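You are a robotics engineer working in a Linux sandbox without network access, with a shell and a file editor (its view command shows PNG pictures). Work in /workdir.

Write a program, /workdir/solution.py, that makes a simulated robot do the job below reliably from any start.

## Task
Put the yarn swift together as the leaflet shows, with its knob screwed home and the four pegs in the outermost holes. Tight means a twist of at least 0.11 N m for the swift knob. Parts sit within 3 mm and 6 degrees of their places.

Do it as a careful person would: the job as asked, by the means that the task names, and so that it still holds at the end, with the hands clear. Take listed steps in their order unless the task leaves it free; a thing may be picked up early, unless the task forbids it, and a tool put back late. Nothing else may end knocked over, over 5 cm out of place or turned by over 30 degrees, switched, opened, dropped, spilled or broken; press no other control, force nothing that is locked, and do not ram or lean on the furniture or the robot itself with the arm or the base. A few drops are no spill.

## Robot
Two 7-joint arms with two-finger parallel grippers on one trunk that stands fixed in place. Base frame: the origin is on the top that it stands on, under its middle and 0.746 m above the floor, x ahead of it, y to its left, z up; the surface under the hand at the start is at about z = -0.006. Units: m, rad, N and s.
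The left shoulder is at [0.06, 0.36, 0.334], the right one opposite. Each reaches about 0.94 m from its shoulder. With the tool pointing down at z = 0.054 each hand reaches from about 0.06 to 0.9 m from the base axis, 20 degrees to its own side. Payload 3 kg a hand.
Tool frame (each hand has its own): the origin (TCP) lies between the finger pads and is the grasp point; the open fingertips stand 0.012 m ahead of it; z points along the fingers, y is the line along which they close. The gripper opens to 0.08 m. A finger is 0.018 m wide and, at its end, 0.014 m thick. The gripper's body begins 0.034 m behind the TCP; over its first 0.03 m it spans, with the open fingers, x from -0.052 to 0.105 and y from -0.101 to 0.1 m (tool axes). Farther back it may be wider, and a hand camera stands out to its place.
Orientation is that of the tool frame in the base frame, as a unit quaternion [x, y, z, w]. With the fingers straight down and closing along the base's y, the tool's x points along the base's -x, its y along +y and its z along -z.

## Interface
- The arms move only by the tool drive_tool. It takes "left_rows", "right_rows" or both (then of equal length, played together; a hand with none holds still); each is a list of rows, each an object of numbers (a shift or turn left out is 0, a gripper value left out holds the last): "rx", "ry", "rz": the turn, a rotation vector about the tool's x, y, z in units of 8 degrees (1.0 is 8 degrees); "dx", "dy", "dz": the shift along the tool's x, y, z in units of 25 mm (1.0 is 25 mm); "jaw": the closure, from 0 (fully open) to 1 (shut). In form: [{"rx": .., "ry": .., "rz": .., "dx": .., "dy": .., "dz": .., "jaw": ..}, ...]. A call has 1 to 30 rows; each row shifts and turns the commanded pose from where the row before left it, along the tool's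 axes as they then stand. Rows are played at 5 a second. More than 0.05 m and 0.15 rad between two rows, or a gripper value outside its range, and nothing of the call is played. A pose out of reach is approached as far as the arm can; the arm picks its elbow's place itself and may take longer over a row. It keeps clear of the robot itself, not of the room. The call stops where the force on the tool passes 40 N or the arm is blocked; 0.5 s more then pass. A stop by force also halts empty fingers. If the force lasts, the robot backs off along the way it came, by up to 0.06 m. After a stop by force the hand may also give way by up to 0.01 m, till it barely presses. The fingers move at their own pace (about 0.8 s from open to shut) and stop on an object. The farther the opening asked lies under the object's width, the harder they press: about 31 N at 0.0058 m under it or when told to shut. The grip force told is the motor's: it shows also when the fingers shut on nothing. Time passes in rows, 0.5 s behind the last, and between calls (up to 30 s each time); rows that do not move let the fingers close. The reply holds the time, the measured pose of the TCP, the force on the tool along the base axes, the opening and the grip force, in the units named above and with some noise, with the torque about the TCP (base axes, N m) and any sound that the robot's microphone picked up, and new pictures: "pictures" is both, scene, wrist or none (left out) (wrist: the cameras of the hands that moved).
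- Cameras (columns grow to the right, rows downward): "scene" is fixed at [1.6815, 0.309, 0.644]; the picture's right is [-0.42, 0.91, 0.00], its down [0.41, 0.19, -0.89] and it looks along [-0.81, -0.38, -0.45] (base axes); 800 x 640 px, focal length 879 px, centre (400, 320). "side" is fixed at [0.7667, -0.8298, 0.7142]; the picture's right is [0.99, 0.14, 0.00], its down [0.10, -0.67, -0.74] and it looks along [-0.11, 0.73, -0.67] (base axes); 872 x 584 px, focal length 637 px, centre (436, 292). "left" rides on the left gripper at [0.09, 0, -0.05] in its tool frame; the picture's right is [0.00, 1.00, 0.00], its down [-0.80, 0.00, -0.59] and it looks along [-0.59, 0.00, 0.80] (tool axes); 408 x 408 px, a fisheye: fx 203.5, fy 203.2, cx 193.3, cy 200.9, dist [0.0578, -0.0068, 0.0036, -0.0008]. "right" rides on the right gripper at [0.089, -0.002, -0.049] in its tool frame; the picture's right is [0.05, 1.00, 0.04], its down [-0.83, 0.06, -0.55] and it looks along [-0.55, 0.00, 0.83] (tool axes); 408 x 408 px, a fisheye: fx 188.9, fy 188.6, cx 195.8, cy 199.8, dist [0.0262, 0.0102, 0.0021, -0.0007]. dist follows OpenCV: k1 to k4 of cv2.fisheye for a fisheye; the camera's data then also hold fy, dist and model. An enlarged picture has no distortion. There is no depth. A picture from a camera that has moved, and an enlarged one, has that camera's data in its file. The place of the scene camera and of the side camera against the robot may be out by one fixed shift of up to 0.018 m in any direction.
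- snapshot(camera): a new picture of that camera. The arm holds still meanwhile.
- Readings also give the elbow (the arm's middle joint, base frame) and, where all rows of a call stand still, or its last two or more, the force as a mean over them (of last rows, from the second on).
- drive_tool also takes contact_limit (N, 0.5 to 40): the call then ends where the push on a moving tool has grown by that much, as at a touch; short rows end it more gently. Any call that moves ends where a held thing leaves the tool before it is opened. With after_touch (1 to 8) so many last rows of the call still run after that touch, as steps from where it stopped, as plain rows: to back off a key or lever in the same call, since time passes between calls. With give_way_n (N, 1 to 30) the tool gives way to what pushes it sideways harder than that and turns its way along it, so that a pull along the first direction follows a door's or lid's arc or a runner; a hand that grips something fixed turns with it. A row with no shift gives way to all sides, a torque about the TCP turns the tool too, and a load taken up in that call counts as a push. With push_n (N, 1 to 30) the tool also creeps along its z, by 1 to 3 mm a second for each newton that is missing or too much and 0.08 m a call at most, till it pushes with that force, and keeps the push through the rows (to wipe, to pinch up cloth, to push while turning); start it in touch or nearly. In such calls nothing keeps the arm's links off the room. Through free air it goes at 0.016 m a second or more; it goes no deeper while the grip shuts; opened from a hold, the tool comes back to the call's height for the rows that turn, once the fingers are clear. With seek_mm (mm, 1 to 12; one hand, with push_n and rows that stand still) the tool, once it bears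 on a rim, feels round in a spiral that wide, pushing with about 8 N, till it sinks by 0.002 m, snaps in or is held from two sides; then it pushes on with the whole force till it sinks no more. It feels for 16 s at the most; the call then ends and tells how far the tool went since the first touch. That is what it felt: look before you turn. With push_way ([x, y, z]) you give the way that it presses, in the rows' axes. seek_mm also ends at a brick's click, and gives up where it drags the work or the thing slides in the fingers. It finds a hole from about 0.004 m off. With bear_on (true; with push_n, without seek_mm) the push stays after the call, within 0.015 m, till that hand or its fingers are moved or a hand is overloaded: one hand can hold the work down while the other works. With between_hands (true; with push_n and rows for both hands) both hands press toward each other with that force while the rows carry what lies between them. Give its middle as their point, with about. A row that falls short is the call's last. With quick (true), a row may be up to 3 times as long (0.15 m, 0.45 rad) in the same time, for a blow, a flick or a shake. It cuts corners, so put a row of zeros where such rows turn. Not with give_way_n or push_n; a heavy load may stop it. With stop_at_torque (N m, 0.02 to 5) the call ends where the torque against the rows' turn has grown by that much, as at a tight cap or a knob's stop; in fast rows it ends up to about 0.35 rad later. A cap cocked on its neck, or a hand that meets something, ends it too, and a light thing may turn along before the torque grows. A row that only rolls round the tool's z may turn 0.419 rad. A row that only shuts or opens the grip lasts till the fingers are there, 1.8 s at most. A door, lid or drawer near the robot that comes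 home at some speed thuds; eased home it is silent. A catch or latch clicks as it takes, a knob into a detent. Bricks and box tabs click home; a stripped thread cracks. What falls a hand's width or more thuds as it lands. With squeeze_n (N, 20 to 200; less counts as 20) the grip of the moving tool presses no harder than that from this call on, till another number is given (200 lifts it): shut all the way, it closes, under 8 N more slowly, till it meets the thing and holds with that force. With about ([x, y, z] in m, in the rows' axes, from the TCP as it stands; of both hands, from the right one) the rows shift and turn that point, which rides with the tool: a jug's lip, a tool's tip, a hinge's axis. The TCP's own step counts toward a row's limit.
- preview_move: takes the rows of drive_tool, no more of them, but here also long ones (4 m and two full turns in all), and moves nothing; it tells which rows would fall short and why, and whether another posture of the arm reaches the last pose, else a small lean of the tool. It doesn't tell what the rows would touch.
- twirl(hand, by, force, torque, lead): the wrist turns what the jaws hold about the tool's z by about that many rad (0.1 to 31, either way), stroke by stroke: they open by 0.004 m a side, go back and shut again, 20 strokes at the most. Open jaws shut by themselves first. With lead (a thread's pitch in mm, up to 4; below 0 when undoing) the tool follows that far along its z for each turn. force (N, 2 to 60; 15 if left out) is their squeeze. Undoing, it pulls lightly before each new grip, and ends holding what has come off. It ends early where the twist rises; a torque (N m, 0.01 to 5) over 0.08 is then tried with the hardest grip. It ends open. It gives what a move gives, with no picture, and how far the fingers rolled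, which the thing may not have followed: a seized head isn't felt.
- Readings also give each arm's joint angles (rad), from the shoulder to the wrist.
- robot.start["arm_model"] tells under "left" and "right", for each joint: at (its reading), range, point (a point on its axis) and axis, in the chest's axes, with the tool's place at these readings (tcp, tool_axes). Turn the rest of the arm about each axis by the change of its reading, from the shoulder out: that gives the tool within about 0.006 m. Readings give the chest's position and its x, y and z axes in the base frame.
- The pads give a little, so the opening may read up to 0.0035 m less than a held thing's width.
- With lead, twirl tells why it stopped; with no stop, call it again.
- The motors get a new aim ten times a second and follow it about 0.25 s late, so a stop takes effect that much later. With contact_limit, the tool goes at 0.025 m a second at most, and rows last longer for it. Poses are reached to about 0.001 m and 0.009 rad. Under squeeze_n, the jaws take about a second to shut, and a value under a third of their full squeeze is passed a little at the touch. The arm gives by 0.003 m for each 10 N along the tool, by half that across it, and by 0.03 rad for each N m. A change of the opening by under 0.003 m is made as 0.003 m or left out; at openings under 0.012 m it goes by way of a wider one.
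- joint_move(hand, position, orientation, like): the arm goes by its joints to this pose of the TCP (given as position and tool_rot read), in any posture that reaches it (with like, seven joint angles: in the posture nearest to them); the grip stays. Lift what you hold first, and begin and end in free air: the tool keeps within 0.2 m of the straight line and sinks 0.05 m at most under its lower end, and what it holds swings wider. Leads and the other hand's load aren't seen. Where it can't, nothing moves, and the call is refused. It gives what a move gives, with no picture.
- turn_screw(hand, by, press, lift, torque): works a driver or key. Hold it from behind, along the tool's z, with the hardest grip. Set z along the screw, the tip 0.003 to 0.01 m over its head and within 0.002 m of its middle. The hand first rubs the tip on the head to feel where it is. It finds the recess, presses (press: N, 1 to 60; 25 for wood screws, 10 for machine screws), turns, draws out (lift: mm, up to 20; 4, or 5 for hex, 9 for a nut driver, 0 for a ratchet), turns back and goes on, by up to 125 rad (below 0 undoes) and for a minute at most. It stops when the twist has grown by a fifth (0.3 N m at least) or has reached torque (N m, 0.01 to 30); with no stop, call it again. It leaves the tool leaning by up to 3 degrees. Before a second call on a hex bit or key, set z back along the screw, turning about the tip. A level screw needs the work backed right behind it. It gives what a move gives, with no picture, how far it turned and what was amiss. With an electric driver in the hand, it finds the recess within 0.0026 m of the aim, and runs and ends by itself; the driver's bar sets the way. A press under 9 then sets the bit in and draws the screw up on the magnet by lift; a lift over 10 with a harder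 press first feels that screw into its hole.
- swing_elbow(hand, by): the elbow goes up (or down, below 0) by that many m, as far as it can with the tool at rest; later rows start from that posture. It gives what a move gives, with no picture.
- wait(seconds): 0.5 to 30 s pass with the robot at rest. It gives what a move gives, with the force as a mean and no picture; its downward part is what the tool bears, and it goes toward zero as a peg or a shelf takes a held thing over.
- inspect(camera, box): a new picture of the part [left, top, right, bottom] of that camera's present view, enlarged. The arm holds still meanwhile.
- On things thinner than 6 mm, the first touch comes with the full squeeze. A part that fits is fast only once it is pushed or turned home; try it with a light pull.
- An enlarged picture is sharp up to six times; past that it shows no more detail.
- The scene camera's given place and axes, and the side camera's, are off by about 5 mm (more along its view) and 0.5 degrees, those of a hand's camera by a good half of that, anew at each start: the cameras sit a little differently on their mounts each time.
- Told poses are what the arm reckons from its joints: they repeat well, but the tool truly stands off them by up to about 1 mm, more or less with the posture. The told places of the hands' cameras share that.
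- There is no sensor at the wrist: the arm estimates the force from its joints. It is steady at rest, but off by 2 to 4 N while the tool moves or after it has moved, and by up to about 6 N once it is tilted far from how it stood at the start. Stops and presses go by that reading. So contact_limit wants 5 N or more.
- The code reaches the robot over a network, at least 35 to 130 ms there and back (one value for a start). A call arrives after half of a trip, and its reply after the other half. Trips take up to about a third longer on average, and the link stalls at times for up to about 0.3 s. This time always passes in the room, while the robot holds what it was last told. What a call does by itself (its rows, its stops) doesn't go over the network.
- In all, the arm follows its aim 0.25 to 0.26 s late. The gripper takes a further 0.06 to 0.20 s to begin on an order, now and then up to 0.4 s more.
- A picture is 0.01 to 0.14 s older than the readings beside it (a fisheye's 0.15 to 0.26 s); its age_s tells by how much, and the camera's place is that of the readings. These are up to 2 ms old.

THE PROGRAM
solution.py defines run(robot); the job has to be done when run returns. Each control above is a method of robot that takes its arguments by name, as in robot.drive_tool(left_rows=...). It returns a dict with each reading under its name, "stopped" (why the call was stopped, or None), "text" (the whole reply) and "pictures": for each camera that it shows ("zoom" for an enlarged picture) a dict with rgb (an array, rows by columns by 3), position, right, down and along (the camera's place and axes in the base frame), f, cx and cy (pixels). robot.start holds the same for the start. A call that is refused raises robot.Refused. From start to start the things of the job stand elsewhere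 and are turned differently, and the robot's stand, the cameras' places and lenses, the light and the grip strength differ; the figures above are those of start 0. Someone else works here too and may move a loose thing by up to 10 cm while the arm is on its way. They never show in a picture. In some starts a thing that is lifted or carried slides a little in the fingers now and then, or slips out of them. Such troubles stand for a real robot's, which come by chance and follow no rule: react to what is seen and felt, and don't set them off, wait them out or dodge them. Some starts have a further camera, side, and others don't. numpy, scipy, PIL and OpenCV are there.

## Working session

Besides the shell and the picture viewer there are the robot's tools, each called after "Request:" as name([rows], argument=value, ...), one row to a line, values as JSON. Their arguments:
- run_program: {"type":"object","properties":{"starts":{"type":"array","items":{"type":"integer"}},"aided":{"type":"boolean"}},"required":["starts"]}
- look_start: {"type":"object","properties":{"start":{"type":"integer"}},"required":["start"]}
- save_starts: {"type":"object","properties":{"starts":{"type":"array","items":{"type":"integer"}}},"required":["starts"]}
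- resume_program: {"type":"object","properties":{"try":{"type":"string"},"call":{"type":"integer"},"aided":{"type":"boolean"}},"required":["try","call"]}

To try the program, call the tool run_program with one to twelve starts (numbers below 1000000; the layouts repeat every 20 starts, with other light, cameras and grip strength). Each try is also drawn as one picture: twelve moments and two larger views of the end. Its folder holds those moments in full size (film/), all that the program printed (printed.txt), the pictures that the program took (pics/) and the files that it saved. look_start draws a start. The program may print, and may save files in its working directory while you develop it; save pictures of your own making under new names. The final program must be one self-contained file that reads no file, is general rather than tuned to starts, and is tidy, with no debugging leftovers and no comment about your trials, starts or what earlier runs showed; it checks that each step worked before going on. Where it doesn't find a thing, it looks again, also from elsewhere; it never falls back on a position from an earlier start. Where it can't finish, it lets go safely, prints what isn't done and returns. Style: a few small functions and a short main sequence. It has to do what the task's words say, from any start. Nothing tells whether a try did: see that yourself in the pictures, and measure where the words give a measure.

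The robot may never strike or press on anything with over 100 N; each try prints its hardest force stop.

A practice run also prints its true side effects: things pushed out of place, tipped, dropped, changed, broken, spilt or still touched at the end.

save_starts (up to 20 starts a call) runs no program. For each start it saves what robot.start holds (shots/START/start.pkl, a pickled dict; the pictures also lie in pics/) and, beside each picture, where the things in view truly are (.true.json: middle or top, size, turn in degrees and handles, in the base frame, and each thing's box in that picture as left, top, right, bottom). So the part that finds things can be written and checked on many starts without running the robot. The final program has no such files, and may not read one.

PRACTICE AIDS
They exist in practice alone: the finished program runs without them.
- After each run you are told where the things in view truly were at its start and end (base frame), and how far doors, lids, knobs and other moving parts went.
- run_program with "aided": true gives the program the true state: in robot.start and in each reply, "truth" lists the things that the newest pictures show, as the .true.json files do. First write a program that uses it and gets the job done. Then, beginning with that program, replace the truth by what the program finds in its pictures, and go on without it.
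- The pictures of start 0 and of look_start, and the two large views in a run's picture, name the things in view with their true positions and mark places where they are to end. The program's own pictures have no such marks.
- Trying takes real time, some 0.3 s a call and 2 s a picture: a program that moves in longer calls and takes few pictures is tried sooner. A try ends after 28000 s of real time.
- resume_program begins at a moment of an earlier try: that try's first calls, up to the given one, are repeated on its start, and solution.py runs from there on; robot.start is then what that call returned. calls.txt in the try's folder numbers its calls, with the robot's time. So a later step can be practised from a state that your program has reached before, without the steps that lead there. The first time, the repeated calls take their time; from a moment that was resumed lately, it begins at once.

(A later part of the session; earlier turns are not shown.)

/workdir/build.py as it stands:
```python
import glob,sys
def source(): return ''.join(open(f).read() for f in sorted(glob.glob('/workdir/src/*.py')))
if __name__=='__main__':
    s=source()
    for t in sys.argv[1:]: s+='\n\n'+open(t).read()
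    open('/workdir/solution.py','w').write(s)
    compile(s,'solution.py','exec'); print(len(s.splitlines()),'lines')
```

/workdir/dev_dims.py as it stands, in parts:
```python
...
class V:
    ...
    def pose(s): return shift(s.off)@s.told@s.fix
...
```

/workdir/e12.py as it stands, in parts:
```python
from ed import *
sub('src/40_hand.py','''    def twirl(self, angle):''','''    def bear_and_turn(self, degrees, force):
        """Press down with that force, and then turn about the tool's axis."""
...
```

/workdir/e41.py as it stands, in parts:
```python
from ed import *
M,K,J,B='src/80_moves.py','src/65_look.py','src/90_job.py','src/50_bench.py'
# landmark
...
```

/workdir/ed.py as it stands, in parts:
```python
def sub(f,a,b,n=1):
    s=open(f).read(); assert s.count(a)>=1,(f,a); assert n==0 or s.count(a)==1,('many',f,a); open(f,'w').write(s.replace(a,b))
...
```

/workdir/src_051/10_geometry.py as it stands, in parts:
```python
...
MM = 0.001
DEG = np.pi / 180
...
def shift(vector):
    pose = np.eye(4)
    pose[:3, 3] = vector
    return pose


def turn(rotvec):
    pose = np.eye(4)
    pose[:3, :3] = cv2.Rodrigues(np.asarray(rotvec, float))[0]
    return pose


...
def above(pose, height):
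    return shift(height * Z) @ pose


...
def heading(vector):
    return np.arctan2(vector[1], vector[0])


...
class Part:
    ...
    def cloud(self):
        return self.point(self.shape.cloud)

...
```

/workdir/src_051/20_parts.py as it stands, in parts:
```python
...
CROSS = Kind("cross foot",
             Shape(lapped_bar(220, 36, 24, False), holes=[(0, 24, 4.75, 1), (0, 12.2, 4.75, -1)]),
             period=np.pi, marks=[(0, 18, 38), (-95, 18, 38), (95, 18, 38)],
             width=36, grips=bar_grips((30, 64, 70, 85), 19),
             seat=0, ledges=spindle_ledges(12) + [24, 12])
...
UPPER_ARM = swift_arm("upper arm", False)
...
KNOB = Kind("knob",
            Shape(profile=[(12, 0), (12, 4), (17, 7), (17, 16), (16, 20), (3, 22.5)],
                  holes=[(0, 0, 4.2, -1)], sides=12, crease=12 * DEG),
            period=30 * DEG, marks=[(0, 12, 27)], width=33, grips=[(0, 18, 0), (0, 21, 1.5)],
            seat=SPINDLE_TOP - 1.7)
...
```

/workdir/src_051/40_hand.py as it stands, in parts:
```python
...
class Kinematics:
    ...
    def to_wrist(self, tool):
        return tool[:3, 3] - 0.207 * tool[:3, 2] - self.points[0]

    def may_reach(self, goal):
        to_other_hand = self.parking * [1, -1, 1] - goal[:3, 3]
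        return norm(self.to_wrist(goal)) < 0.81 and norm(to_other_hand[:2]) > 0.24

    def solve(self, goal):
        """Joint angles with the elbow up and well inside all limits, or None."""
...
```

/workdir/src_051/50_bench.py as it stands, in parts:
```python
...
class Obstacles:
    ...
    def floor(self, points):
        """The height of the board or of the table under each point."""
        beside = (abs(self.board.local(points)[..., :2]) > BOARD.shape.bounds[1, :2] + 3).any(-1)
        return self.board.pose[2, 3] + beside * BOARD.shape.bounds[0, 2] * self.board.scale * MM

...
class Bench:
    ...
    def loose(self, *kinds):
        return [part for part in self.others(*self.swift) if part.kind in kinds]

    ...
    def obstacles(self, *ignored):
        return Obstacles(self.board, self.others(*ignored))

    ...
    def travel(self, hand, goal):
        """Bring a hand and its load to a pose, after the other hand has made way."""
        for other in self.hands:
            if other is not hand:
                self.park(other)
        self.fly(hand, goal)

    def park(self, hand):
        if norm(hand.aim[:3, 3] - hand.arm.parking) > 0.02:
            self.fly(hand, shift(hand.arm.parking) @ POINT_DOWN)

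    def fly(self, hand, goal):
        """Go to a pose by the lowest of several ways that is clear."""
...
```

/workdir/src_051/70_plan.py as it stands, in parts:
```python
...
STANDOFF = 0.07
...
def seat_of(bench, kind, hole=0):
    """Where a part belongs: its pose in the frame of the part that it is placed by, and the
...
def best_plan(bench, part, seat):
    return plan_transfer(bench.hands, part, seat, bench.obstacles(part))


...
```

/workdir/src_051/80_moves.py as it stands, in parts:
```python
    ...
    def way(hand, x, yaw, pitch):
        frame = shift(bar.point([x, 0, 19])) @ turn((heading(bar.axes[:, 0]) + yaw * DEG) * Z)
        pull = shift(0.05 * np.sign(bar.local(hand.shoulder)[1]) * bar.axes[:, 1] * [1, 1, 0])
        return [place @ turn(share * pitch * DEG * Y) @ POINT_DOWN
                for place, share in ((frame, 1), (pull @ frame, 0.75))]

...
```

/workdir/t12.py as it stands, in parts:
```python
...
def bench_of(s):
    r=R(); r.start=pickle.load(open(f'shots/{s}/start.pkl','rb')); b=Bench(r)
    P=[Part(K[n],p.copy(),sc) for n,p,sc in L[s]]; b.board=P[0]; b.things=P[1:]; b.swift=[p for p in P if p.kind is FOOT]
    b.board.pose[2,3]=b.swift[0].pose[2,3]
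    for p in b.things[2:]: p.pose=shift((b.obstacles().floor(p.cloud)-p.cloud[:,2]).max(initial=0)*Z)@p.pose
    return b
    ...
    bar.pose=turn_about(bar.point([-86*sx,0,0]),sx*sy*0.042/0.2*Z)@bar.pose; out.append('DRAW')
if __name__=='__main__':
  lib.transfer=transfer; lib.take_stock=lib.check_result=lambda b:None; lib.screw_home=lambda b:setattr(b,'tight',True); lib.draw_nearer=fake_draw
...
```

Request:
run_program(starts=[705,717,701,704,707,709,711,713,718,719,703,714])

```text
start 705: the program ran to its end; ended at 1217 s after 686 calls; force stops 0; side effects: none; picture: runs/052_start705/film.png
truly, at the start (base frame, m): cross foot middle [0.508, -0.013, 0.01], turned -171.0 degrees; turned spacer middle [0.584, -0.399, 0.019], turned -175.0 degrees; swift arm middle [0.572, -0.318, 0.008], turned -129.0 degrees; swift arm middle [0.838, 0.015, 0.008], turned -129.0 degrees; nylon ring middle [0.431, -0.362, 0.003], turned 114.0 degrees; skein peg middle [0.689, 0.128, 0.05], turned 7.0 degrees; skein peg middle [0.699, 0.182, 0.048], turned 3.0 degrees; skein peg middle [0.744, 0.198, 0.05], turned -152.0 degrees; skein peg middle [0.75, 0.244, 0.048], turned 26.0 degrees; swift knob middle [0.812, 0.067, 0.01], turned 118.0 degrees; yarn swift leaflet middle [0.3, 0.061, 0.124], turned 52.0 degrees; spindle foot middle [0.628, -0.078, 0.049], turned 52.0 degrees; green project board middle [0.656, -0.1, 0.004], turned 52.0 degrees
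truly, at the end (base frame, m): cross foot middle [0.628, -0.077, 0.011], turned 141.0 degrees; turned spacer middle [0.628, -0.077, 0.043], turned 175.0 degrees; swift arm middle [0.627, -0.078, 0.072], turned -130.0 degrees; swift arm middle [0.627, -0.077, 0.071], turned -41.0 degrees; nylon ring middle [0.628, -0.078, 0.084], turned -129.0 degrees; skein peg middle [0.741, -0.174, 0.114], turned 19.0 degrees; skein peg middle [0.724, 0.036, 0.114], turned -14.0 degrees; skein peg middle [0.514, 0.02, 0.114], turned -155.0 degrees; skein peg middle [0.531, -0.191, 0.114], turned 24.0 degrees; swift knob middle [0.628, -0.077, 0.101], turned -7.0 degrees; teal t-shirt middle [0.451, 0.546, 0.019], its own corners (two of the hem, then the upper outer ends) [[0.489, 0.493, -0.007], [0.521, 0.579, -0.007], [0.514, 0.619, -0.008], [0.435, 0.454, -0.008]], the middle of its top edge [0.386, 0.624, -0.007], 20% lying open
truly, parts that move: pink mailer left front ear turns from 90 (shut) to 0 (open) degrees: -0 at the start, -0 to -0 on the way, -0 at the end; pink mailer left wall top turns from 90 (shut) to 0 (open) degrees: 0 at the start, 0 to 0 on the way, 0 at the end; pink mailer left outer wall turns from 90 (shut) to 0 (open) degrees: -0 at the start, -0 to -0 on the way, -0 at the end; pink mailer left inner wall turns from 90 (shut) to 0 (open) degrees: 0 at the start, 0 to 0 on the way, 0 at the end
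Looking again, as the knob is not where it was.
The swift is assembled, with its knob tight and four pegs in the outer holes.

start 717: the program ran to its end; ended at 1289 s after 749 calls; force stops 0; side effects: none; picture: runs/052_start717/film.png
truly, at the start (base frame, m): cross foot middle [0.306, -0.243, 0.015], turned -130.0 degrees; turned spacer middle [0.727, -0.305, 0.018], turned 16.0 degrees; swift arm middle [0.495, -0.368, 0.016], turned 91.0 degrees; swift arm middle [0.839, -0.041, 0.016], turned -137.0 degrees; nylon ring middle [0.405, -0.296, 0.011], turned -124.0 degrees; skein peg middle [0.689, 0.067, 0.055], turned 7.0 degrees; skein peg middle [0.718, 0.097, 0.055], turned 133.0 degrees; skein peg middle [0.747, 0.127, 0.055], turned -132.0 degrees; skein peg middle [0.776, 0.158, 0.055], turned -125.0 degrees; swift knob middle [0.778, -0.232, 0.015], turned 0.0 degrees; yarn swift leaflet middle [0.341, 0.089, 0.132], turned 40.0 degrees; spindle foot middle [0.613, -0.119, 0.054], turned 46.0 degrees; green project board middle [0.637, -0.142, 0.012], turned 46.0 degrees
truly, at the end (base frame, m): cross foot middle [0.612, -0.124, 0.018], turned 136.0 degrees; turned spacer middle [0.612, -0.124, 0.048], turned 17.0 degrees; swift arm middle [0.612, -0.125, 0.075], turned -136.0 degrees; swift arm middle [0.612, -0.124, 0.075], turned 135.0 degrees; nylon ring middle [0.612, -0.124, 0.087], turned -82.0 degrees; skein peg middle [0.71, -0.224, 0.115], turned 20.0 degrees; skein peg middle [0.712, -0.027, 0.115], turned 132.0 degrees; skein peg middle [0.514, -0.024, 0.115], turned -133.0 degrees; skein peg middle [0.512, -0.222, 0.115], turned -81.0 degrees; swift knob middle [0.612, -0.124, 0.103], turned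 22.0 degrees; teal t-shirt middle [0.497, 0.521, 0.028], its own corners (two of the hem, then the upper outer ends) [[0.53, 0.464, 0.001], [0.57, 0.547, 0.001], [0.567, 0.587, 0.001], [0.472, 0.431, 0.001]], the middle of its top edge [0.44, 0.605, 0.002], 20% lying open
Looking again, as the knob is not where it was.
The swift is assembled, with its knob tight and four pegs in the outer holes.

start 701: the program ran to its end; ended at 1171 s after 669 calls; force stops 0; side effects: none; picture: runs/052_start701/film.png
truly, at the start (base frame, m): cross foot middle [0.527, -0.37, 0.004], turned 77.0 degrees; turned spacer middle [0.754, -0.308, 0.02], turned -99.0 degrees; swift arm middle [0.824, -0.385, 0.009], turned -103.0 degrees; swift arm middle [0.907, 0.101, 0.009], turned -91.0 degrees; nylon ring middle [0.706, -0.355, 0.004], turned 56.0 degrees; skein peg middle [0.671, 0.112, 0.049], turned 88.0 degrees; skein peg middle [0.705, 0.156, 0.051], turned -54.0 degrees; skein peg middle [0.714, 0.199, 0.051], turned 78.0 degrees; skein peg middle [0.7, 0.248, 0.049], turned -28.0 degrees; swift knob middle [0.808, -0.023, 0.012], turned 155.0 degrees; yarn swift leaflet middle [0.392, -0.115, 0.125], turned 88.0 degrees; spindle foot middle [0.733, -0.096, 0.05], turned 78.0 degrees
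truly, at the end (base frame, m): cross foot middle [0.733, -0.096, 0.012], turned -12.0 degrees; turned spacer middle [0.734, -0.096, 0.044], turned -54.0 degrees; swift arm middle [0.733, -0.095, 0.072], turned -103.0 degrees; swift arm middle [0.733, -0.096, 0.072], turned -13.0 degrees; nylon ring middle [0.733, -0.096, 0.085], turned 55.0 degrees; skein peg middle [0.701, -0.239, 0.114], turned 118.0 degrees; skein peg middle [0.877, -0.129, 0.114], turned -102.0 degrees; skein peg middle [0.766, 0.05, 0.114], turned 62.0 degrees; skein peg middle [0.589, -0.063, 0.114], turned -27.0 degrees; swift knob middle [0.733, -0.096, 0.102], turned 111.0 degrees; teal t-shirt middle [0.297, 0.384, 0.02], its own corners (two of the hem, then the upper outer ends) [[0.355, 0.353, -0.006], [0.344, 0.445, -0.006], [0.32, 0.477, -0.006], [0.323, 0.295, -0.006]], the middle of its top edge [0.203, 0.425, -0.006], 20% lying open
truly, parts that move: pink mailer right front ear turns from 90 (shut) to 0 (open) degrees: -0 at the start, -0 to -0 on the way, -0 at the end; pink mailer front wall turns from 90 (shut) to 0 (open) degrees: -0 at the start, -0 to -0 on the way, -0 at the end
Looking again, as the upper arm had to be drawn nearer.
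Looking again, as the upper arm had to be drawn nearer.
The swift is assembled, with its knob tight and four pegs in the outer holes.

start 704: the program ran to its end; ended at 1117 s after 652 calls; force stops 0; side effects: none; picture: runs/052_start704/film.png
truly, at the start (base frame, m): cross foot middle [0.489, -0.16, 0.011], turned -105.0 degrees; turned spacer middle [0.737, -0.284, 0.015], turned -97.0 degrees; swift arm middle [0.479, -0.361, 0.008], turned -164.0 degrees; swift arm middle [0.843, 0.042, 0.008], turned -109.0 degrees; nylon ring middle [0.704, -0.35, -0.004], turned 124.0 degrees; skein peg middle [0.661, 0.14, 0.049], turned 146.0 degrees; skein peg middle [0.662, 0.188, 0.047], turned -46.0 degrees; skein peg middle [0.705, 0.214, 0.049], turned -74.0 degrees; skein peg middle [0.727, 0.251, 0.049], turned 60.0 degrees; swift knob middle [0.699, 0.104, 0.011], turned 173.0 degrees; spindle foot middle [0.63, -0.064, 0.048], turned 60.0 degrees; green project board middle [0.659, -0.081, 0.004], turned 60.0 degrees
truly, at the end (base frame, m): cross foot middle [0.627, -0.063, 0.011], turned 149.0 degrees; turned spacer middle [0.628, -0.064, 0.042], turned 156.0 degrees; swift arm middle [0.628, -0.063, 0.07], turned -121.0 degrees; swift arm middle [0.627, -0.063, 0.07], turned -32.0 degrees; nylon ring middle [0.627, -0.064, 0.082], turned -104.0 degrees; skein peg middle [0.749, -0.14, 0.11], turned 144.0 degrees; skein peg middle [0.702, 0.06, 0.11], turned -48.0 degrees; skein peg middle [0.506, 0.013, 0.11], turned -74.0 degrees; skein peg middle [0.553, -0.186, 0.111], turned 89.0 degrees; swift knob middle [0.627, -0.063, 0.098], turned -48.0 degrees; teal t-shirt middle [0.37, 0.531, 0.02], its own corners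 (two of the hem, then the upper outer ends) [[0.415, 0.483, -0.006], [0.434, 0.573, -0.006], [0.422, 0.612, -0.007], [0.366, 0.438, -0.007]], the middle of its top edge [0.294, 0.6, -0.006], 20% lying open
The swift is assembled, with its knob tight and four pegs in the outer holes.

start 707: the program ran to its end; ended at 1214 s after 736 calls; force stops 0; side effects: none; picture: runs/052_start707/film.png
truly, at the start (base frame, m): cross foot middle [0.395, -0.12, 0.012], turned 63.0 degrees; turned spacer middle [0.719, -0.246, 0.023], turned 123.0 degrees; swift arm middle [0.578, -0.323, 0.012], turned -129.0 degrees; swift arm middle [0.835, 0.004, 0.012], turned -127.0 degrees; nylon ring middle [0.479, -0.355, 0.007], turned -153.0 degrees; skein peg middle [0.67, 0.125, 0.054], turned 53.0 degrees; skein peg middle [0.697, 0.161, 0.054], turned 53.0 degrees; skein peg middle [0.724, 0.197, 0.054], turned -157.0 degrees; skein peg middle [0.736, 0.255, 0.052], turned 103.0 degrees; swift knob middle [0.696, 0.036, 0.015], turned 138.0 degrees; yarn swift leaflet middle [0.301, 0.062, 0.128], turned 56.0 degrees; spindle foot middle [0.615, -0.084, 0.054], turned 53.0 degrees; green project board middle [0.643, -0.104, 0.008], turned 53.0 degrees
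truly, at the end (base frame, m): cross foot middle [0.614, -0.083, 0.015], turned 142.0 degrees; turned spacer middle [0.614, -0.083, 0.047], turned 125.0 degrees; swift arm middle [0.614, -0.083, 0.076], turned -129.0 degrees; swift arm middle [0.614, -0.083, 0.076], turned -39.0 degrees; nylon ring middle [0.614, -0.084, 0.089], turned -127.0 degrees; skein peg middle [0.73, -0.179, 0.119], turned 65.0 degrees; skein peg middle [0.71, 0.033, 0.119], turned 47.0 degrees; skein peg middle [0.498, 0.012, 0.119], turned -172.0 degrees; skein peg middle [0.519, -0.199, 0.119], turned 72.0 degrees; swift knob middle [0.614, -0.083, 0.106], turned -143.0 degrees; teal t-shirt middle [0.422, 0.535, 0.023], its own corners (two of the hem, then the upper outer ends) [[0.461, 0.483, -0.003], [0.49, 0.57, -0.003], [0.482, 0.61, -0.004], [0.408, 0.443, -0.004]], the middle of its top edge [0.354, 0.612, -0.003], 20% lying open
Looking again, as the fingers met something beside the cross foot.
Looking again, as the spacer slipped out of the fingers.
The swift is assembled, with its knob tight and four pegs in the outer holes.

start 709: the program ran to its end; ended at 1416 s after 1046 calls; force stops 0; side effects: none; picture: runs/052_start709/film.png
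truly, at the start (base frame, m): cross foot middle [0.329, -0.194, 0.008], turned -152.0 degrees; turned spacer middle [0.42, -0.341, 0.019], turned -160.0 degrees; swift arm middle [0.639, -0.323, 0.008], turned -125.0 degrees; swift arm middle [0.841, -0.007, 0.008], turned -135.0 degrees; nylon ring middle [0.447, -0.38, 0.004], turned 4.0 degrees; skein peg middle [0.68, 0.091, 0.048], turned -137.0 degrees; skein peg middle [0.708, 0.122, 0.048], turned -107.0 degrees; skein peg middle [0.736, 0.154, 0.048], turned -26.0 degrees; skein peg middle [0.746, 0.204, 0.046], turned -84.0 degrees; swift knob middle [0.731, -0.044, 0.011], turned -12.0 degrees; yarn swift leaflet middle [0.334, 0.103, 0.125], turned 48.0 degrees; spindle foot middle [0.612, -0.101, 0.047], turned 49.0 degrees; green project board middle [0.637, -0.122, 0.004], turned 49.0 degrees
truly, at the end (base frame, m): cross foot middle [0.267, -0.201, 0.004], turned -150.0 degrees; turned spacer middle [0.42, -0.341, 0.019], turned -160.0 degrees; swift arm middle [0.639, -0.323, 0.008], turned -125.0 degrees; swift arm middle [0.54, -0.358, 0.008], turned -131.0 degrees; nylon ring middle [0.447, -0.38, 0.004], turned 4.0 degrees; skein peg middle [0.68, 0.091, 0.048], turned -137.0 degrees; skein peg middle [0.708, 0.122, 0.048], turned -107.0 degrees; skein peg middle [0.736, 0.154, 0.048], turned -26.0 degrees; skein peg middle [0.746, 0.204, 0.046], turned -84.0 degrees; swift knob middle [0.551, -0.261, 0.011], turned -26.0 degrees; teal t-shirt middle [0.468, 0.533, 0.02], its own corners (two of the hem, then the upper outer ends) [[0.503, 0.478, -0.006], [0.539, 0.563, -0.006], [0.535, 0.603, -0.007], [0.447, 0.443, -0.007]], the middle of its top edge [0.407, 0.615, -0.006], 20% lying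 open
Looking again, as the cross foot is not where it was.
Looking again, as a move was refused (it found no way there; nothing moved).
Looking again, as a move was refused (it found no way there; nothing moved).
Looking again, as a move was refused (it found no way there; nothing moved).
Looking again, as a move was refused (it found no way there; nothing moved).
Looking again, as a move was refused (it found no way there; nothing moved).
Looking again, as a move was refused (it found no way there; nothing moved).
Looking again, as a move was refused (it found no way there; nothing moved).
Looking again, as a move was refused (it found no way there; nothing moved).
Looking again, as a move was refused (it found no way there; nothing moved).
Looking again, as a move was refused (it found no way there; nothing moved).
Looking again, as a move was refused (it found no way there; nothing moved).
Looking again, as a move was refused (it found no way there; nothing moved).
Looking again, as a move was refused (it found no way there; nothing moved).
Looking again, as a move was refused (it found no way there; nothing moved).
Looking again, as a move was refused (it found no way there; nothing moved).
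Looking again, as a move was refused (it found no way there; nothing moved).
Looking again, as a move was refused (it found no way there; nothing moved).
Looking again, as a move was refused (it found no way there; nothing moved).
Looking again, as a move was refused (it found no way there; nothing moved).
Not done: cross foot, spacer, lower arm, upper arm, ring, knob, tightening, peg, peg, peg, peg

start 711: the program ran to its end; ended at 1187 s after 720 calls; force stops 0; side effects: none; picture: runs/052_start711/film.png
truly, at the start (base frame, m): cross foot middle [0.449, -0.107, 0.014], turned 5.0 degrees; turned spacer middle [0.77, -0.263, 0.016], turned -143.0 degrees; swift arm middle [0.622, -0.336, 0.013], turned -114.0 degrees; swift arm middle [0.852, 0.024, 0.013], turned -129.0 degrees; nylon ring middle [0.524, -0.266, 0.009], turned -44.0 degrees; skein peg middle [0.669, 0.104, 0.052], turned 57.0 degrees; skein peg middle [0.677, 0.159, 0.05], turned 130.0 degrees; skein peg middle [0.715, 0.174, 0.052], turned 71.0 degrees; skein peg middle [0.722, 0.226, 0.05], turned -139.0 degrees; swift knob middle [0.758, -0.171, 0.016], turned -133.0 degrees; spindle foot middle [0.63, -0.093, 0.052], turned 57.0 degrees; green project board middle [0.658, -0.11, 0.01], turned 57.0 degrees; yarn swift leaflet middle [0.285, 0.013, 0.13], turned 57.0 degrees
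truly, at the end (base frame, m): cross foot middle [0.631, -0.093, 0.016], turned -34.0 degrees; turned spacer middle [0.632, -0.093, 0.046], turned -129.0 degrees; swift arm middle [0.632, -0.093, 0.073], turned -125.0 degrees; swift arm middle [0.632, -0.093, 0.073], turned 145.0 degrees; nylon ring middle [0.631, -0.093, 0.085], turned 42.0 degrees; skein peg middle [0.746, -0.173, 0.112], turned 56.0 degrees; skein peg middle [0.712, 0.022, 0.112], turned 126.0 degrees; skein peg middle [0.518, -0.014, 0.112], turned 85.0 degrees; skein peg middle [0.553, -0.207, 0.112], turned -124.0 degrees; swift knob middle [0.632, -0.093, 0.1], turned -86.0 degrees; teal t-shirt middle [0.395, 0.514, 0.025], its own corners (two of the hem, then the upper outer ends) [[0.438, 0.465, -0.001], [0.462, 0.553, -0.001], [0.451, 0.592, -0.001], [0.388, 0.421, -0.001]], the middle of its top edge [0.323, 0.586, -0.001], 20% lying open
Looking again, as the lower arm slipped out of the fingers.
Looking again, as the lower arm is not where it was.
The swift is assembled, with its knob tight and four pegs in the outer holes.

start 713: the program ran to its end; ended at 1320 s after 783 calls; force stops 0; side effects: none; picture: runs/052_start713/film.png
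truly, at the start (base frame, m): cross foot middle [0.468, -0.009, 0.01], turned 59.0 degrees; turned spacer middle [0.527, -0.214, 0.021], turned -128.0 degrees; swift arm middle [0.612, -0.271, 0.01], turned -134.0 degrees; swift arm middle [0.831, 0.084, 0.01], turned -124.0 degrees; nylon ring middle [0.637, -0.296, 0.006], turned 32.0 degrees; skein peg middle [0.636, 0.182, 0.048], turned -121.0 degrees; skein peg middle [0.678, 0.2, 0.05], turned 30.0 degrees; skein peg middle [0.701, 0.235, 0.05], turned 56.0 degrees; skein peg middle [0.725, 0.271, 0.05], turned -117.0 degrees; swift knob middle [0.751, -0.129, 0.013], turned -110.0 degrees; spindle foot middle [0.612, -0.037, 0.05], turned 56.0 degrees; green project board middle [0.64, -0.055, 0.007], turned 56.0 degrees; yarn swift leaflet middle [0.345, 0.144, 0.127], turned 70.0 degrees
truly, at the end (base frame, m): cross foot middle [0.613, -0.037, 0.013], turned -34.0 degrees; turned spacer middle [0.613, -0.037, 0.044], turned -115.0 degrees; swift arm middle [0.613, -0.037, 0.071], turned -125.0 degrees; swift arm middle [0.612, -0.037, 0.071], turned -36.0 degrees; nylon ring middle [0.612, -0.037, 0.084], turned 18.0 degrees; skein peg middle [0.729, -0.121, 0.112], turned -92.0 degrees; skein peg middle [0.497, 0.046, 0.112], turned 42.0 degrees; skein peg middle [0.696, 0.079, 0.111], turned 39.0 degrees; skein peg middle [0.53, -0.153, 0.112], turned -87.0 degrees; swift knob middle [0.613, -0.037, 0.1], turned -66.0 degrees; teal t-shirt middle [0.384, 0.572, 0.022], its own corners (two of the hem, then the upper outer ends) [[0.426, 0.522, -0.004], [0.451, 0.611, -0.004], [0.44, 0.65, -0.005], [0.375, 0.479, -0.005]], the middle of its top edge [0.313, 0.645, -0.004], 20% lying open
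Looking again, as the upper arm slipped out of the fingers.
Looking again, as the fingers met something beside the upper arm.
Looking again, as the lower arm slipped out of the fingers.
The swift is assembled, with its knob tight and four pegs in the outer holes.

start 718: the program ran to its end; ended at 1130 s after 709 calls; force stops 0; side effects: none; picture: runs/052_start718/film.png
truly, at the start (base frame, m): cross foot middle [0.439, -0.126, 0.014], turned 7.0 degrees; turned spacer middle [0.668, -0.276, 0.024], turned -145.0 degrees; swift arm middle [0.727, -0.359, 0.005], turned 40.0 degrees; swift arm middle [0.85, -0.097, 0.013], turned -124.0 degrees; nylon ring middle [0.439, -0.477, 0.008], turned 168.0 degrees; skein peg middle [0.693, 0.025, 0.053], turned 57.0 degrees; skein peg middle [0.723, 0.055, 0.053], turned 29.0 degrees; skein peg middle [0.753, 0.086, 0.053], turned -72.0 degrees; skein peg middle [0.783, 0.116, 0.053], turned 93.0 degrees; swift knob middle [0.74, -0.105, 0.015], turned -1.0 degrees; yarn swift leaflet middle [0.297, 0.009, 0.13], turned 45.0 degrees; spindle foot middle [0.614, -0.164, 0.053], turned 45.0 degrees; green project board middle [0.637, -0.187, 0.009], turned 45.0 degrees
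truly, at the end (base frame, m): cross foot middle [0.613, -0.161, 0.016], turned 135.0 degrees; turned spacer middle [0.613, -0.162, 0.046], turned -125.0 degrees; swift arm middle [0.613, -0.162, 0.074], turned 44.0 degrees; swift arm middle [0.613, -0.162, 0.074], turned 134.0 degrees; nylon ring middle [0.613, -0.162, 0.086], turned -162.0 degrees; skein peg middle [0.713, -0.264, 0.114], turned 69.0 degrees; skein peg middle [0.514, -0.06, 0.114], turned 136.0 degrees; skein peg middle [0.716, -0.063, 0.114], turned -86.0 degrees; skein peg middle [0.511, -0.261, 0.114], turned 119.0 degrees; swift knob middle [0.613, -0.162, 0.102], turned -15.0 degrees; teal t-shirt middle [0.507, 0.478, 0.025], its own corners (two of the hem, then the upper outer ends) [[0.539, 0.42, -0.001], [0.58, 0.503, -0.001], [0.577, 0.543, -0.002], [0.48, 0.388, -0.002]], the middle of its top edge [0.451, 0.563, -0.001], 20% lying open
Looking again, as the upper arm keeps catching.
The swift is assembled, with its knob tight and four pegs in the outer holes.

start 719: the program ran to its end; ended at 1035 s after 629 calls; force stops 0; side effects: none; picture: runs/052_start719/film.png
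truly, at the start (base frame, m): cross foot middle [0.406, -0.18, 0.016], turned 11.0 degrees; turned spacer middle [0.716, -0.324, 0.025], turned -13.0 degrees; swift arm middle [0.323, -0.458, 0.015], turned -100.0 degrees; swift arm middle [0.798, -0.141, 0.015], turned -126.0 degrees; nylon ring middle [0.577, -0.488, 0.007], turned -58.0 degrees; skein peg middle [0.642, -0.029, 0.054], turned -43.0 degrees; skein peg middle [0.672, 0.001, 0.054], turned 155.0 degrees; skein peg middle [0.677, 0.043, 0.052], turned -33.0 degrees; skein peg middle [0.73, 0.062, 0.054], turned -38.0 degrees; swift knob middle [0.69, -0.116, 0.017], turned -30.0 degrees; yarn swift leaflet middle [0.247, -0.048, 0.132], turned 46.0 degrees; spindle foot middle [0.566, -0.217, 0.054], turned 46.0 degrees; green project board middle [0.59, -0.239, 0.011], turned 46.0 degrees
truly, at the end (base frame, m): cross foot middle [0.565, -0.217, 0.018], turned 133.0 degrees; turned spacer middle [0.566, -0.217, 0.048], turned -121.0 degrees; swift arm middle [0.566, -0.217, 0.075], turned 41.0 degrees; swift arm middle [0.565, -0.217, 0.075], turned -49.0 degrees; nylon ring middle [0.565, -0.217, 0.087], turned 89.0 degrees; skein peg middle [0.658, -0.323, 0.115], turned 13.0 degrees; skein peg middle [0.472, -0.111, 0.115], turned 149.0 degrees; skein peg middle [0.672, -0.125, 0.115], turned -24.0 degrees; skein peg middle [0.46, -0.31, 0.115], turned 6.0 degrees; swift knob middle [0.566, -0.217, 0.103], turned 39.0 degrees; teal t-shirt middle [0.45, 0.423, 0.027], its own corners (two of the hem, then the upper outer ends) [[0.483, 0.366, 0.001], [0.523, 0.449, 0.001], [0.52, 0.49, 0.0], [0.425, 0.333, 0.0]], the middle of its top edge [0.393, 0.507, 0.001], 20% lying open
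The swift is assembled, with its knob tight and four pegs in the outer holes.

start 703: the program ran to its end; ended at 1106 s after 681 calls; force stops 0; side effects: none; picture: runs/052_start703/film.png
truly, at the start (base frame, m): cross foot middle [0.356, -0.204, 0.011], turned 45.0 degrees; turned spacer middle [0.584, -0.349, 0.019], turned 52.0 degrees; swift arm middle [0.504, -0.389, 0.008], turned -112.0 degrees; swift arm middle [0.726, -0.024, 0.008], turned -115.0 degrees; nylon ring middle [0.384, -0.461, 0.003], turned 42.0 degrees; skein peg middle [0.548, 0.077, 0.049], turned 59.0 degrees; skein peg middle [0.57, 0.115, 0.049], turned 7.0 degrees; skein peg middle [0.593, 0.153, 0.049], turned 177.0 degrees; skein peg middle [0.615, 0.191, 0.049], turned -70.0 degrees; swift knob middle [0.61, -0.076, 0.01], turned 109.0 degrees; spindle foot middle [0.515, -0.132, 0.049], turned 59.0 degrees; green project board middle [0.545, -0.149, 0.004], turned 59.0 degrees; yarn swift leaflet middle [0.227, 0.046, 0.124], turned 64.0 degrees
truly, at the end (base frame, m): cross foot middle [0.514, -0.13, 0.011], turned 148.0 degrees; turned spacer middle [0.514, -0.131, 0.042], turned -157.0 degrees; swift arm middle [0.514, -0.131, 0.071], turned -124.0 degrees; swift arm middle [0.514, -0.131, 0.071], turned -34.0 degrees; nylon ring middle [0.514, -0.131, 0.083], turned 142.0 degrees; skein peg middle [0.636, -0.214, 0.112], turned 43.0 degrees; skein peg middle [0.392, -0.049, 0.112], turned 125.0 degrees; skein peg middle [0.596, -0.009, 0.112], turned -172.0 degrees; skein peg middle [0.432, -0.253, 0.112], turned -46.0 degrees; swift knob middle [0.514, -0.13, 0.1], turned -142.0 degrees; teal t-shirt middle [0.258, 0.464, 0.019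], its own corners (two of the hem, then the upper outer ends) [[0.302, 0.416, -0.007], [0.322, 0.506, -0.007], [0.31, 0.545, -0.008], [0.253, 0.371, -0.008]], the middle of its top edge [0.183, 0.533, -0.007], 20% lying open
Looking again, as the knob is not where it was.
The swift is assembled, with its knob tight and four pegs in the outer holes.

start 714: the program ran to its end; ended at 1078 s after 645 calls; force stops 0; side effects: none; picture: runs/052_start714/film.png
truly, at the start (base frame, m): cross foot middle [0.394, -0.165, 0.008], turned 75.0 degrees; turned spacer middle [0.448, -0.296, 0.017], turned -131.0 degrees; swift arm middle [0.58, -0.269, 0.007], turned -119.0 degrees; swift arm middle [0.814, -0.008, 0.007], turned -128.0 degrees; nylon ring middle [0.441, -0.404, 0.003], turned -165.0 degrees; skein peg middle [0.675, 0.098, 0.046], turned 53.0 degrees; skein peg middle [0.7, 0.132, 0.046], turned 53.0 degrees; skein peg middle [0.724, 0.165, 0.046], turned 53.0 degrees; skein peg middle [0.749, 0.198, 0.046], turned 47.0 degrees; swift knob middle [0.716, 0.04, 0.01], turned 131.0 degrees; yarn swift leaflet middle [0.325, 0.053, 0.124], turned 51.0 degrees; spindle foot middle [0.623, -0.095, 0.046], turned 53.0 degrees; green project board middle [0.649, -0.114, 0.004], turned 53.0 degrees
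truly, at the end (base frame, m): cross foot middle [0.621, -0.095, 0.01], turned 137.0 degrees; turned spacer middle [0.622, -0.095, 0.04], turned -124.0 degrees; swift arm middle [0.621, -0.096, 0.067], turned -136.0 degrees; swift arm middle [0.621, -0.096, 0.067], turned -45.0 degrees; nylon ring middle [0.621, -0.095, 0.079], turned -114.0 degrees; skein peg middle [0.719, -0.195, 0.106], turned 60.0 degrees; skein peg middle [0.721, 0.002, 0.106], turned 42.0 degrees; skein peg middle [0.524, 0.004, 0.106], turned 45.0 degrees; skein peg middle [0.522, -0.193, 0.106], turned 81.0 degrees; swift knob middle [0.621, -0.095, 0.094], turned 49.0 degrees; teal t-shirt middle [0.428, 0.526, 0.019], its own corners (two of the hem, then the upper outer ends) [[0.467, 0.473, -0.007], [0.497, 0.561, -0.007], [0.488, 0.6, -0.007], [0.414, 0.433, -0.007]], the middle of its top edge [0.361, 0.602, -0.007], 20% lying open
The swift is assembled, with its knob tight and four pegs in the outer holes.
```

```bash
cd /workdir && sed -n '/^def is_like/,/^$/p' src/10_geometry.py; sed -n 215,300p runs/052_start709/calls.txt | awk '{printf "%s:%d %s| ", $1,$2,substr($4,1,2)}'; echo; cat > t35.py <<'E'
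from t12 import *
b=bench_of(9)
def put(kind,xy,yaw):
    p=b.loose(kind)[0]; p.pose=shift([*xy,0])@turn(yaw*DEG*Z); p.pose=above(p.pose,(b.obstacles().floor(p.cloud)-p.cloud[:,2]).max()); return p
c=put(CROSS,(0.267,-0.201),-150); put(UPPER_ARM,(0.54,-0.358),-131); put(KNOB,(0.551,-0.261),-26)
if __name__=='__main__':
  for i in range(6):
    p=best_plan(b,c,seat_of(b,CROSS)); t=above(c.pose@p.grip,STANDOFF)
    print(p.hand.side,round(p.cost,1),(t[:3,3]/MM).round(),'cam heading',round(heading(t[:3,0])/DEG),'z',t[:3,2].round(2),p.hand.arm.solve(t).round(2))
    p.hand.mishaps.append(t)
E
python t35.py
```

```text
def is_like(pose, other):
    """Whether two poses are about the same, apart from their height."""
    return norm((pose - other)[:2, 3]) < 0.03 and norm((pose - other)[:3, :3]) < 0.5

215:319 jo| 216:320 jo| 217:322 wa| 218:322 in| 219:322 in| 220:322 sn| 221:324 jo| 222:325 wa| 223:325 in| 224:325 in| 225:325 sn| 226:328 jo| 227:329 wa| 228:329 in| 229:329 in| 230:329 sn| 231:332 jo| 232:336 jo| 233:337 wa| 234:337 in| 235:337 in| 236:337 sn| 237:339 jo| 238:341 wa| 239:341 in| 240:341 in| 241:341 sn| 242:342 jo| 243:343 wa| 244:343 in| 245:344 in| 246:344 sn| 247:346 jo| 248:347 wa| 249:347 in| 250:347 in| 251:347 sn| 252:372 jo| 253:373 jo| 254:375 wa| 255:376 wa| 256:377 dr| 257:379 dr| 258:383 jo| 259:384 jo| 260:385 wa| 261:385 in| 262:386 in| 263:386 sn| 264:388 jo| 265:389 wa| 266:389 in| 267:389 in| 268:390 sn| 269:391 jo| 270:393 wa| 271:393 in| 272:393 in| 273:393 sn| 274:396 jo| 275:400 jo| 276:401 wa| 277:401 in| 278:401 in| 279:401 sn| 280:403 jo| 281:404 wa| 282:404 in| 283:404 in| 284:405 sn| 285:406 jo| 286:407 wa| 287:407 in| 288:407 in| 289:407 sn| 290:409 jo| 291:410 wa| 292:410 in| 293:410 in| 294:410 sn| 295:437 jo| 296:439 jo| 297:440 wa|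 298:441 wa| 299:442 dr| 300:445 dr| 
left 2.6 [ 198. -241.   79.] cam heading -150 z [ 0.  0. -1.] [ 1.35  0.58  0.    1.96 -0.    0.61  1.87]
left 3.2 [ 336. -161.   79.] cam heading 30 z [-0.11 -0.07 -0.99] [ 1.07  0.52  0.    2.06  0.24  0.57 -1.76]
right 3.5 [ 336. -161.   79.] cam heading 30 z [-0.22 -0.13 -0.97] [ 0.62  0.09  0.    2.73  0.05  0.58 -3.09]
left 3.6 [ 198. -241.   79.] cam heading -150 z [ 0.  0. -1.] [ 1.35  0.58  0.    1.96 -0.    0.61  1.87]
left 4.2 [ 336. -161.   79.] cam heading 30 z [-0.11 -0.07 -0.99] [ 1.07  0.52  0.    2.06  0.24  0.57 -1.76]
right 4.2 [ 336. -161.   79.] cam heading -150 z [-0.43 -0.25 -0.87] [0.61 0.21 0.   2.55 0.05 0.91 0.04]
```

```bash
cd /workdir && python - <<'E'
from ed import *
sub('src/40_hand.py','''        to_other_hand = self.parking * [1, -1, 1] - goal[:3, 3]
        return norm(self.to_wrist(goal)) < 0.81 and norm(to_other_hand[:2]) > 0.24
''','''        """Whether a pose is near enough, and clear of the other arm's column and parked hand."""
        mirrored = goal[:2, 3] * [1, -1]
        return (norm(self.to_wrist(goal)) < 0.81 and norm(mirrored - self.parking[:2]) > 0.24
                and norm(mirrored - self.points[0, :2]) > 0.27)
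''')
sub('src/50_bench.py','''                self.park(other)
        self.fly(hand, goal)
''','''                self.park(other)
        try:
            self.fly(hand, goal)
        except Trouble:
            hand.mishaps += 3 * [goal]
            raise
''')
sub('src/50_bench.py','''"""Bring a hand and its load to a pose, after the other hand has made way."""''','''"""Bring a hand to a pose once the other has made way; shun that pose if this fails."""''')
E
python t35.py | head -3; awk '/ledge 9 miss 0/{c++} c==1' runs/051_start621/printed.txt | sed -n 1,26p | cut -c1-150 | tr -s ' '; grep -B8 -m1 'ledge 2[0-9] miss 0' <(awk '/transfer upper arm/{c++} c>=2' runs/051_start621/printed.txt) | cut -c1-150 | tr -s ' '; grep '<< approach' runs/051_start621/printed.txt | sed -n 1,12p
```

```text
left 3.2 [ 336. -161.   79.] cam heading 30 z [-0.11 -0.07 -0.99] [ 1.07  0.52  0.    2.06  0.24  0.57 -1.76]
right 3.5 [ 336. -161.   79.] cam heading 30 z [-0.22 -0.13 -0.97] [ 0.62  0.09  0.    2.73  0.05  0.58 -3.09]
left 4.2 [ 336. -161.   79.] cam heading 30 z [-0.11 -0.07 -0.99] [ 1.07  0.52  0.    2.06  0.24  0.57 -1.76]
 ledge 9 miss 0
 t509.3 drive left True [646. -80. 90.] d [0.14 0.18 0.08] r [-0.02 0.15 -0.25] F [-0.3 -2. -2.7] gap 29.3 
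 t512.5 drive left False [646. -80. 83.] d [ 0.24 -0.02 3.98] r [-0.11 -0.29 -0.02] F [-1. -0.4 -0.8] gap 29.3 stopped in row 12 (left hand): the 
 #45 measure True 0.91 upper arm [734. -96.5 73. ] tilt [-0.6 0.1] yaw 169.3 d [-0.16 -0.07 0.3 ] r [-0.18 -0.29 0.19]
 t514.9 drive left True [646. -80. 91.] d [-1. -0.1 -0.3] r [0.16 0.46 0.03] F [ 1. -1.8 -2.9] gap 29.3 
 #46 measure True 0.87 lower arm [733. -98.5 63.5] tilt [-0. -0.2] yaw -100.3 d [-0.7 -2.22 0.25] r [-0.04 0.01 0.5 ]
 t517.8 drive left True [645. -83. 92.] d [ 1. 1.16 -0.1 ] r [0.33 0.26 0.28] F [-0.8 3. -0.8] gap 29.3 
 ledge 9 miss 1
 t518.7 drive left True [645. -83. 91.] d [0.8 1.16 0.45] r [0.33 0.26 0.28] F [0.9 2.7 0.7] gap 29.3 
 t523.0 drive left True [645. -83. 84.] d [0.5 0.66 1.45] r [ 0.03 -0.19 0.34] F [1. 1.2 1.5] gap 29.3 
 #47 measure True 0.86 upper arm [733.9 -97.7 72.6] tilt [-1.8 0.3] yaw 170.1 d [ 0.08 -0.25 2.68] r [-0.56 -1.58 0.07]
 t525.3 drive left True [645. -83. 88.] d [-0.27 0.63 -1.45] r [0.37 0.45 0.19] F [ 1.5 -0.3 -2.6] gap 29.3 
 #48 measure True 0.87 lower arm [733.3 -98.8 63.1] tilt [-0. -0.2] yaw -100.5 d [ 0.27 -0.32 -0.44] r [-0.04 0. -0.13]
 t527.8 drive left True [646. -83. 90.] d [ 0.01 0.65 -0.09] r [-0.02 -0.03 0.35] F [ 0.3 0.9 -1.6] gap 29.3 
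 ledge 9 miss 2
 t528.6 drive left True [646. -83. 91.] d [ 0.41 0.45 -0.47] r [0.02 0.32 0.36] F [-0.2 1.2 -2.1] gap 29.3 
 t532.8 drive left True [646. -83. 84.] d [0.41 0.35 1.33] r [-0.16 -0.13 0.44] F [-0.3 1.2 3.1] gap 29.3 
 #49 measure True 0.89 upper arm [734.2 -98.6 72.7] tilt [-2. 0.2] yaw 169.7 d [ 0.3 -0.75 3.24] r [-0.18 -1.86 -0.24]
 t535.1 drive left True [646. -83. 88.] d [-0.1 0.19 -0.97] r [0.12 0.55 0.44] F [ 0.5 -0.7 -3.4] gap 29.3 
 #50 measure True 0.87 lower arm [733.3 -99.7 63.2] tilt [ 0. -0.1] yaw -100.1 d [ 0.04 -0.81 0.16] r [-0.01 0. 0.37]
 t538.0 drive left True [646. -84. 90.] d [ 0.67 0.54 -0.14] r [0. 0.07 0.43] F [ 0.6 0.3 -0.6] gap 29.3 
 ledge 9 miss 3
 t538.8 drive left True [646. -84. 91.] d [ 0.17 0.54 -0.87] r [0.14 0.28 0.44] F [ 1.2 0.6 -2.4] gap 29.3 
 t542.3 drive left False [646. -84. 84.] d [0.27 0.54 2.83] r [-0.22 -0.16 0.27] F [-0.5 -1. -0.6] gap 29.3 stopped in row 14 (left hand): the for
 #51 measure True 0.95 upper arm [733.8 -99.4 72.4] tilt [-0.6 0. ] yaw 169.9 d [ 0. -0.46 1.26] r [-0.14 -0.51 0.05]
 t544.7 drive left True [646. -84. 91.] d [ 0.2 0.1 -1.4] r [ 0.46 0.66 -0.28] F [-0.5 0.7 -1.8] gap 29.3 
>> transfer upper arm
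>> approach upper arm
<< approach left 0.0 [89. 0. 16.] pitch 17 cpu 0.0
 t586.7 jump right [ 370. -540. 380.] yaw -0 lean 0 gap 80.0 dq 0.00
 t589.8 jump left [657. -34. 143.] yaw -9 lean 17 gap 29.3 dq 0.01
 #57 measure True 0.92 upper arm [744.3 -47.1 125.4] tilt [ 0.9 -0.5] yaw 171.9 d [-0.28 -0.36 -1.1 ] r [ 0.54 0.89 -0.02]
 #58 measure True 0.89 lower arm [ 735.6 -102. 63.2] tilt [ 0. -0.1] yaw -98.8 d [-0.93 -0.69 -0.26] r [-0.01 0. -0.47]
 t592.9 drive left True [648. -89. 127.] d [ 0.03 -0.05 -0.42] r [0.06 0.27 0.05] F [ 1.2 -0.9 -1.9] gap 29.3 
 ledge 28 miss 0
<< approach right 1.9 [ 0.  0. 18.] pitch 15 cpu 0.5
<< approach right 2.4 [63. -0. 19.] pitch 15 cpu 0.7
<< approach right 2.9 [ 0.  0. 42.] pitch 0 cpu 2.8
<< approach right 1.5 [49. -0. 15.] pitch 0 cpu 0.6
<< approach left 4.2 [89. -0. 15.] pitch 23 cpu 0.6
<< approach left 0.0 [89.  0. 16.] pitch 17 cpu 0.0
<< approach right 2.9 [ 0.  0. 14.] pitch 0 cpu 1.0
<< approach right 1.2 [ 0.  0. 18.] pitch 0 cpu 0.7
<< approach right 1.4 [ 0.  0. 18.] pitch 0 cpu 0.7
<< approach right 1.2 [ 0.  0. 67.] pitch 8 cpu 1.2
<< approach right 1.8 [ 0.  0. 67.] pitch 23 cpu 1.1
<< approach left 1.3 [ 0.  0. 67.] pitch 8 cpu 1.0
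```

```bash
cd /workdir && python build.py && cp -r src src_053 && cp solution.py solution_053.py && awk 'length>100' solution.py | wc -l && md5sum solution.py
```

```text
1986 lines
0
5db803dc90b72109e6a8690abc49e4ce  solution.py
```

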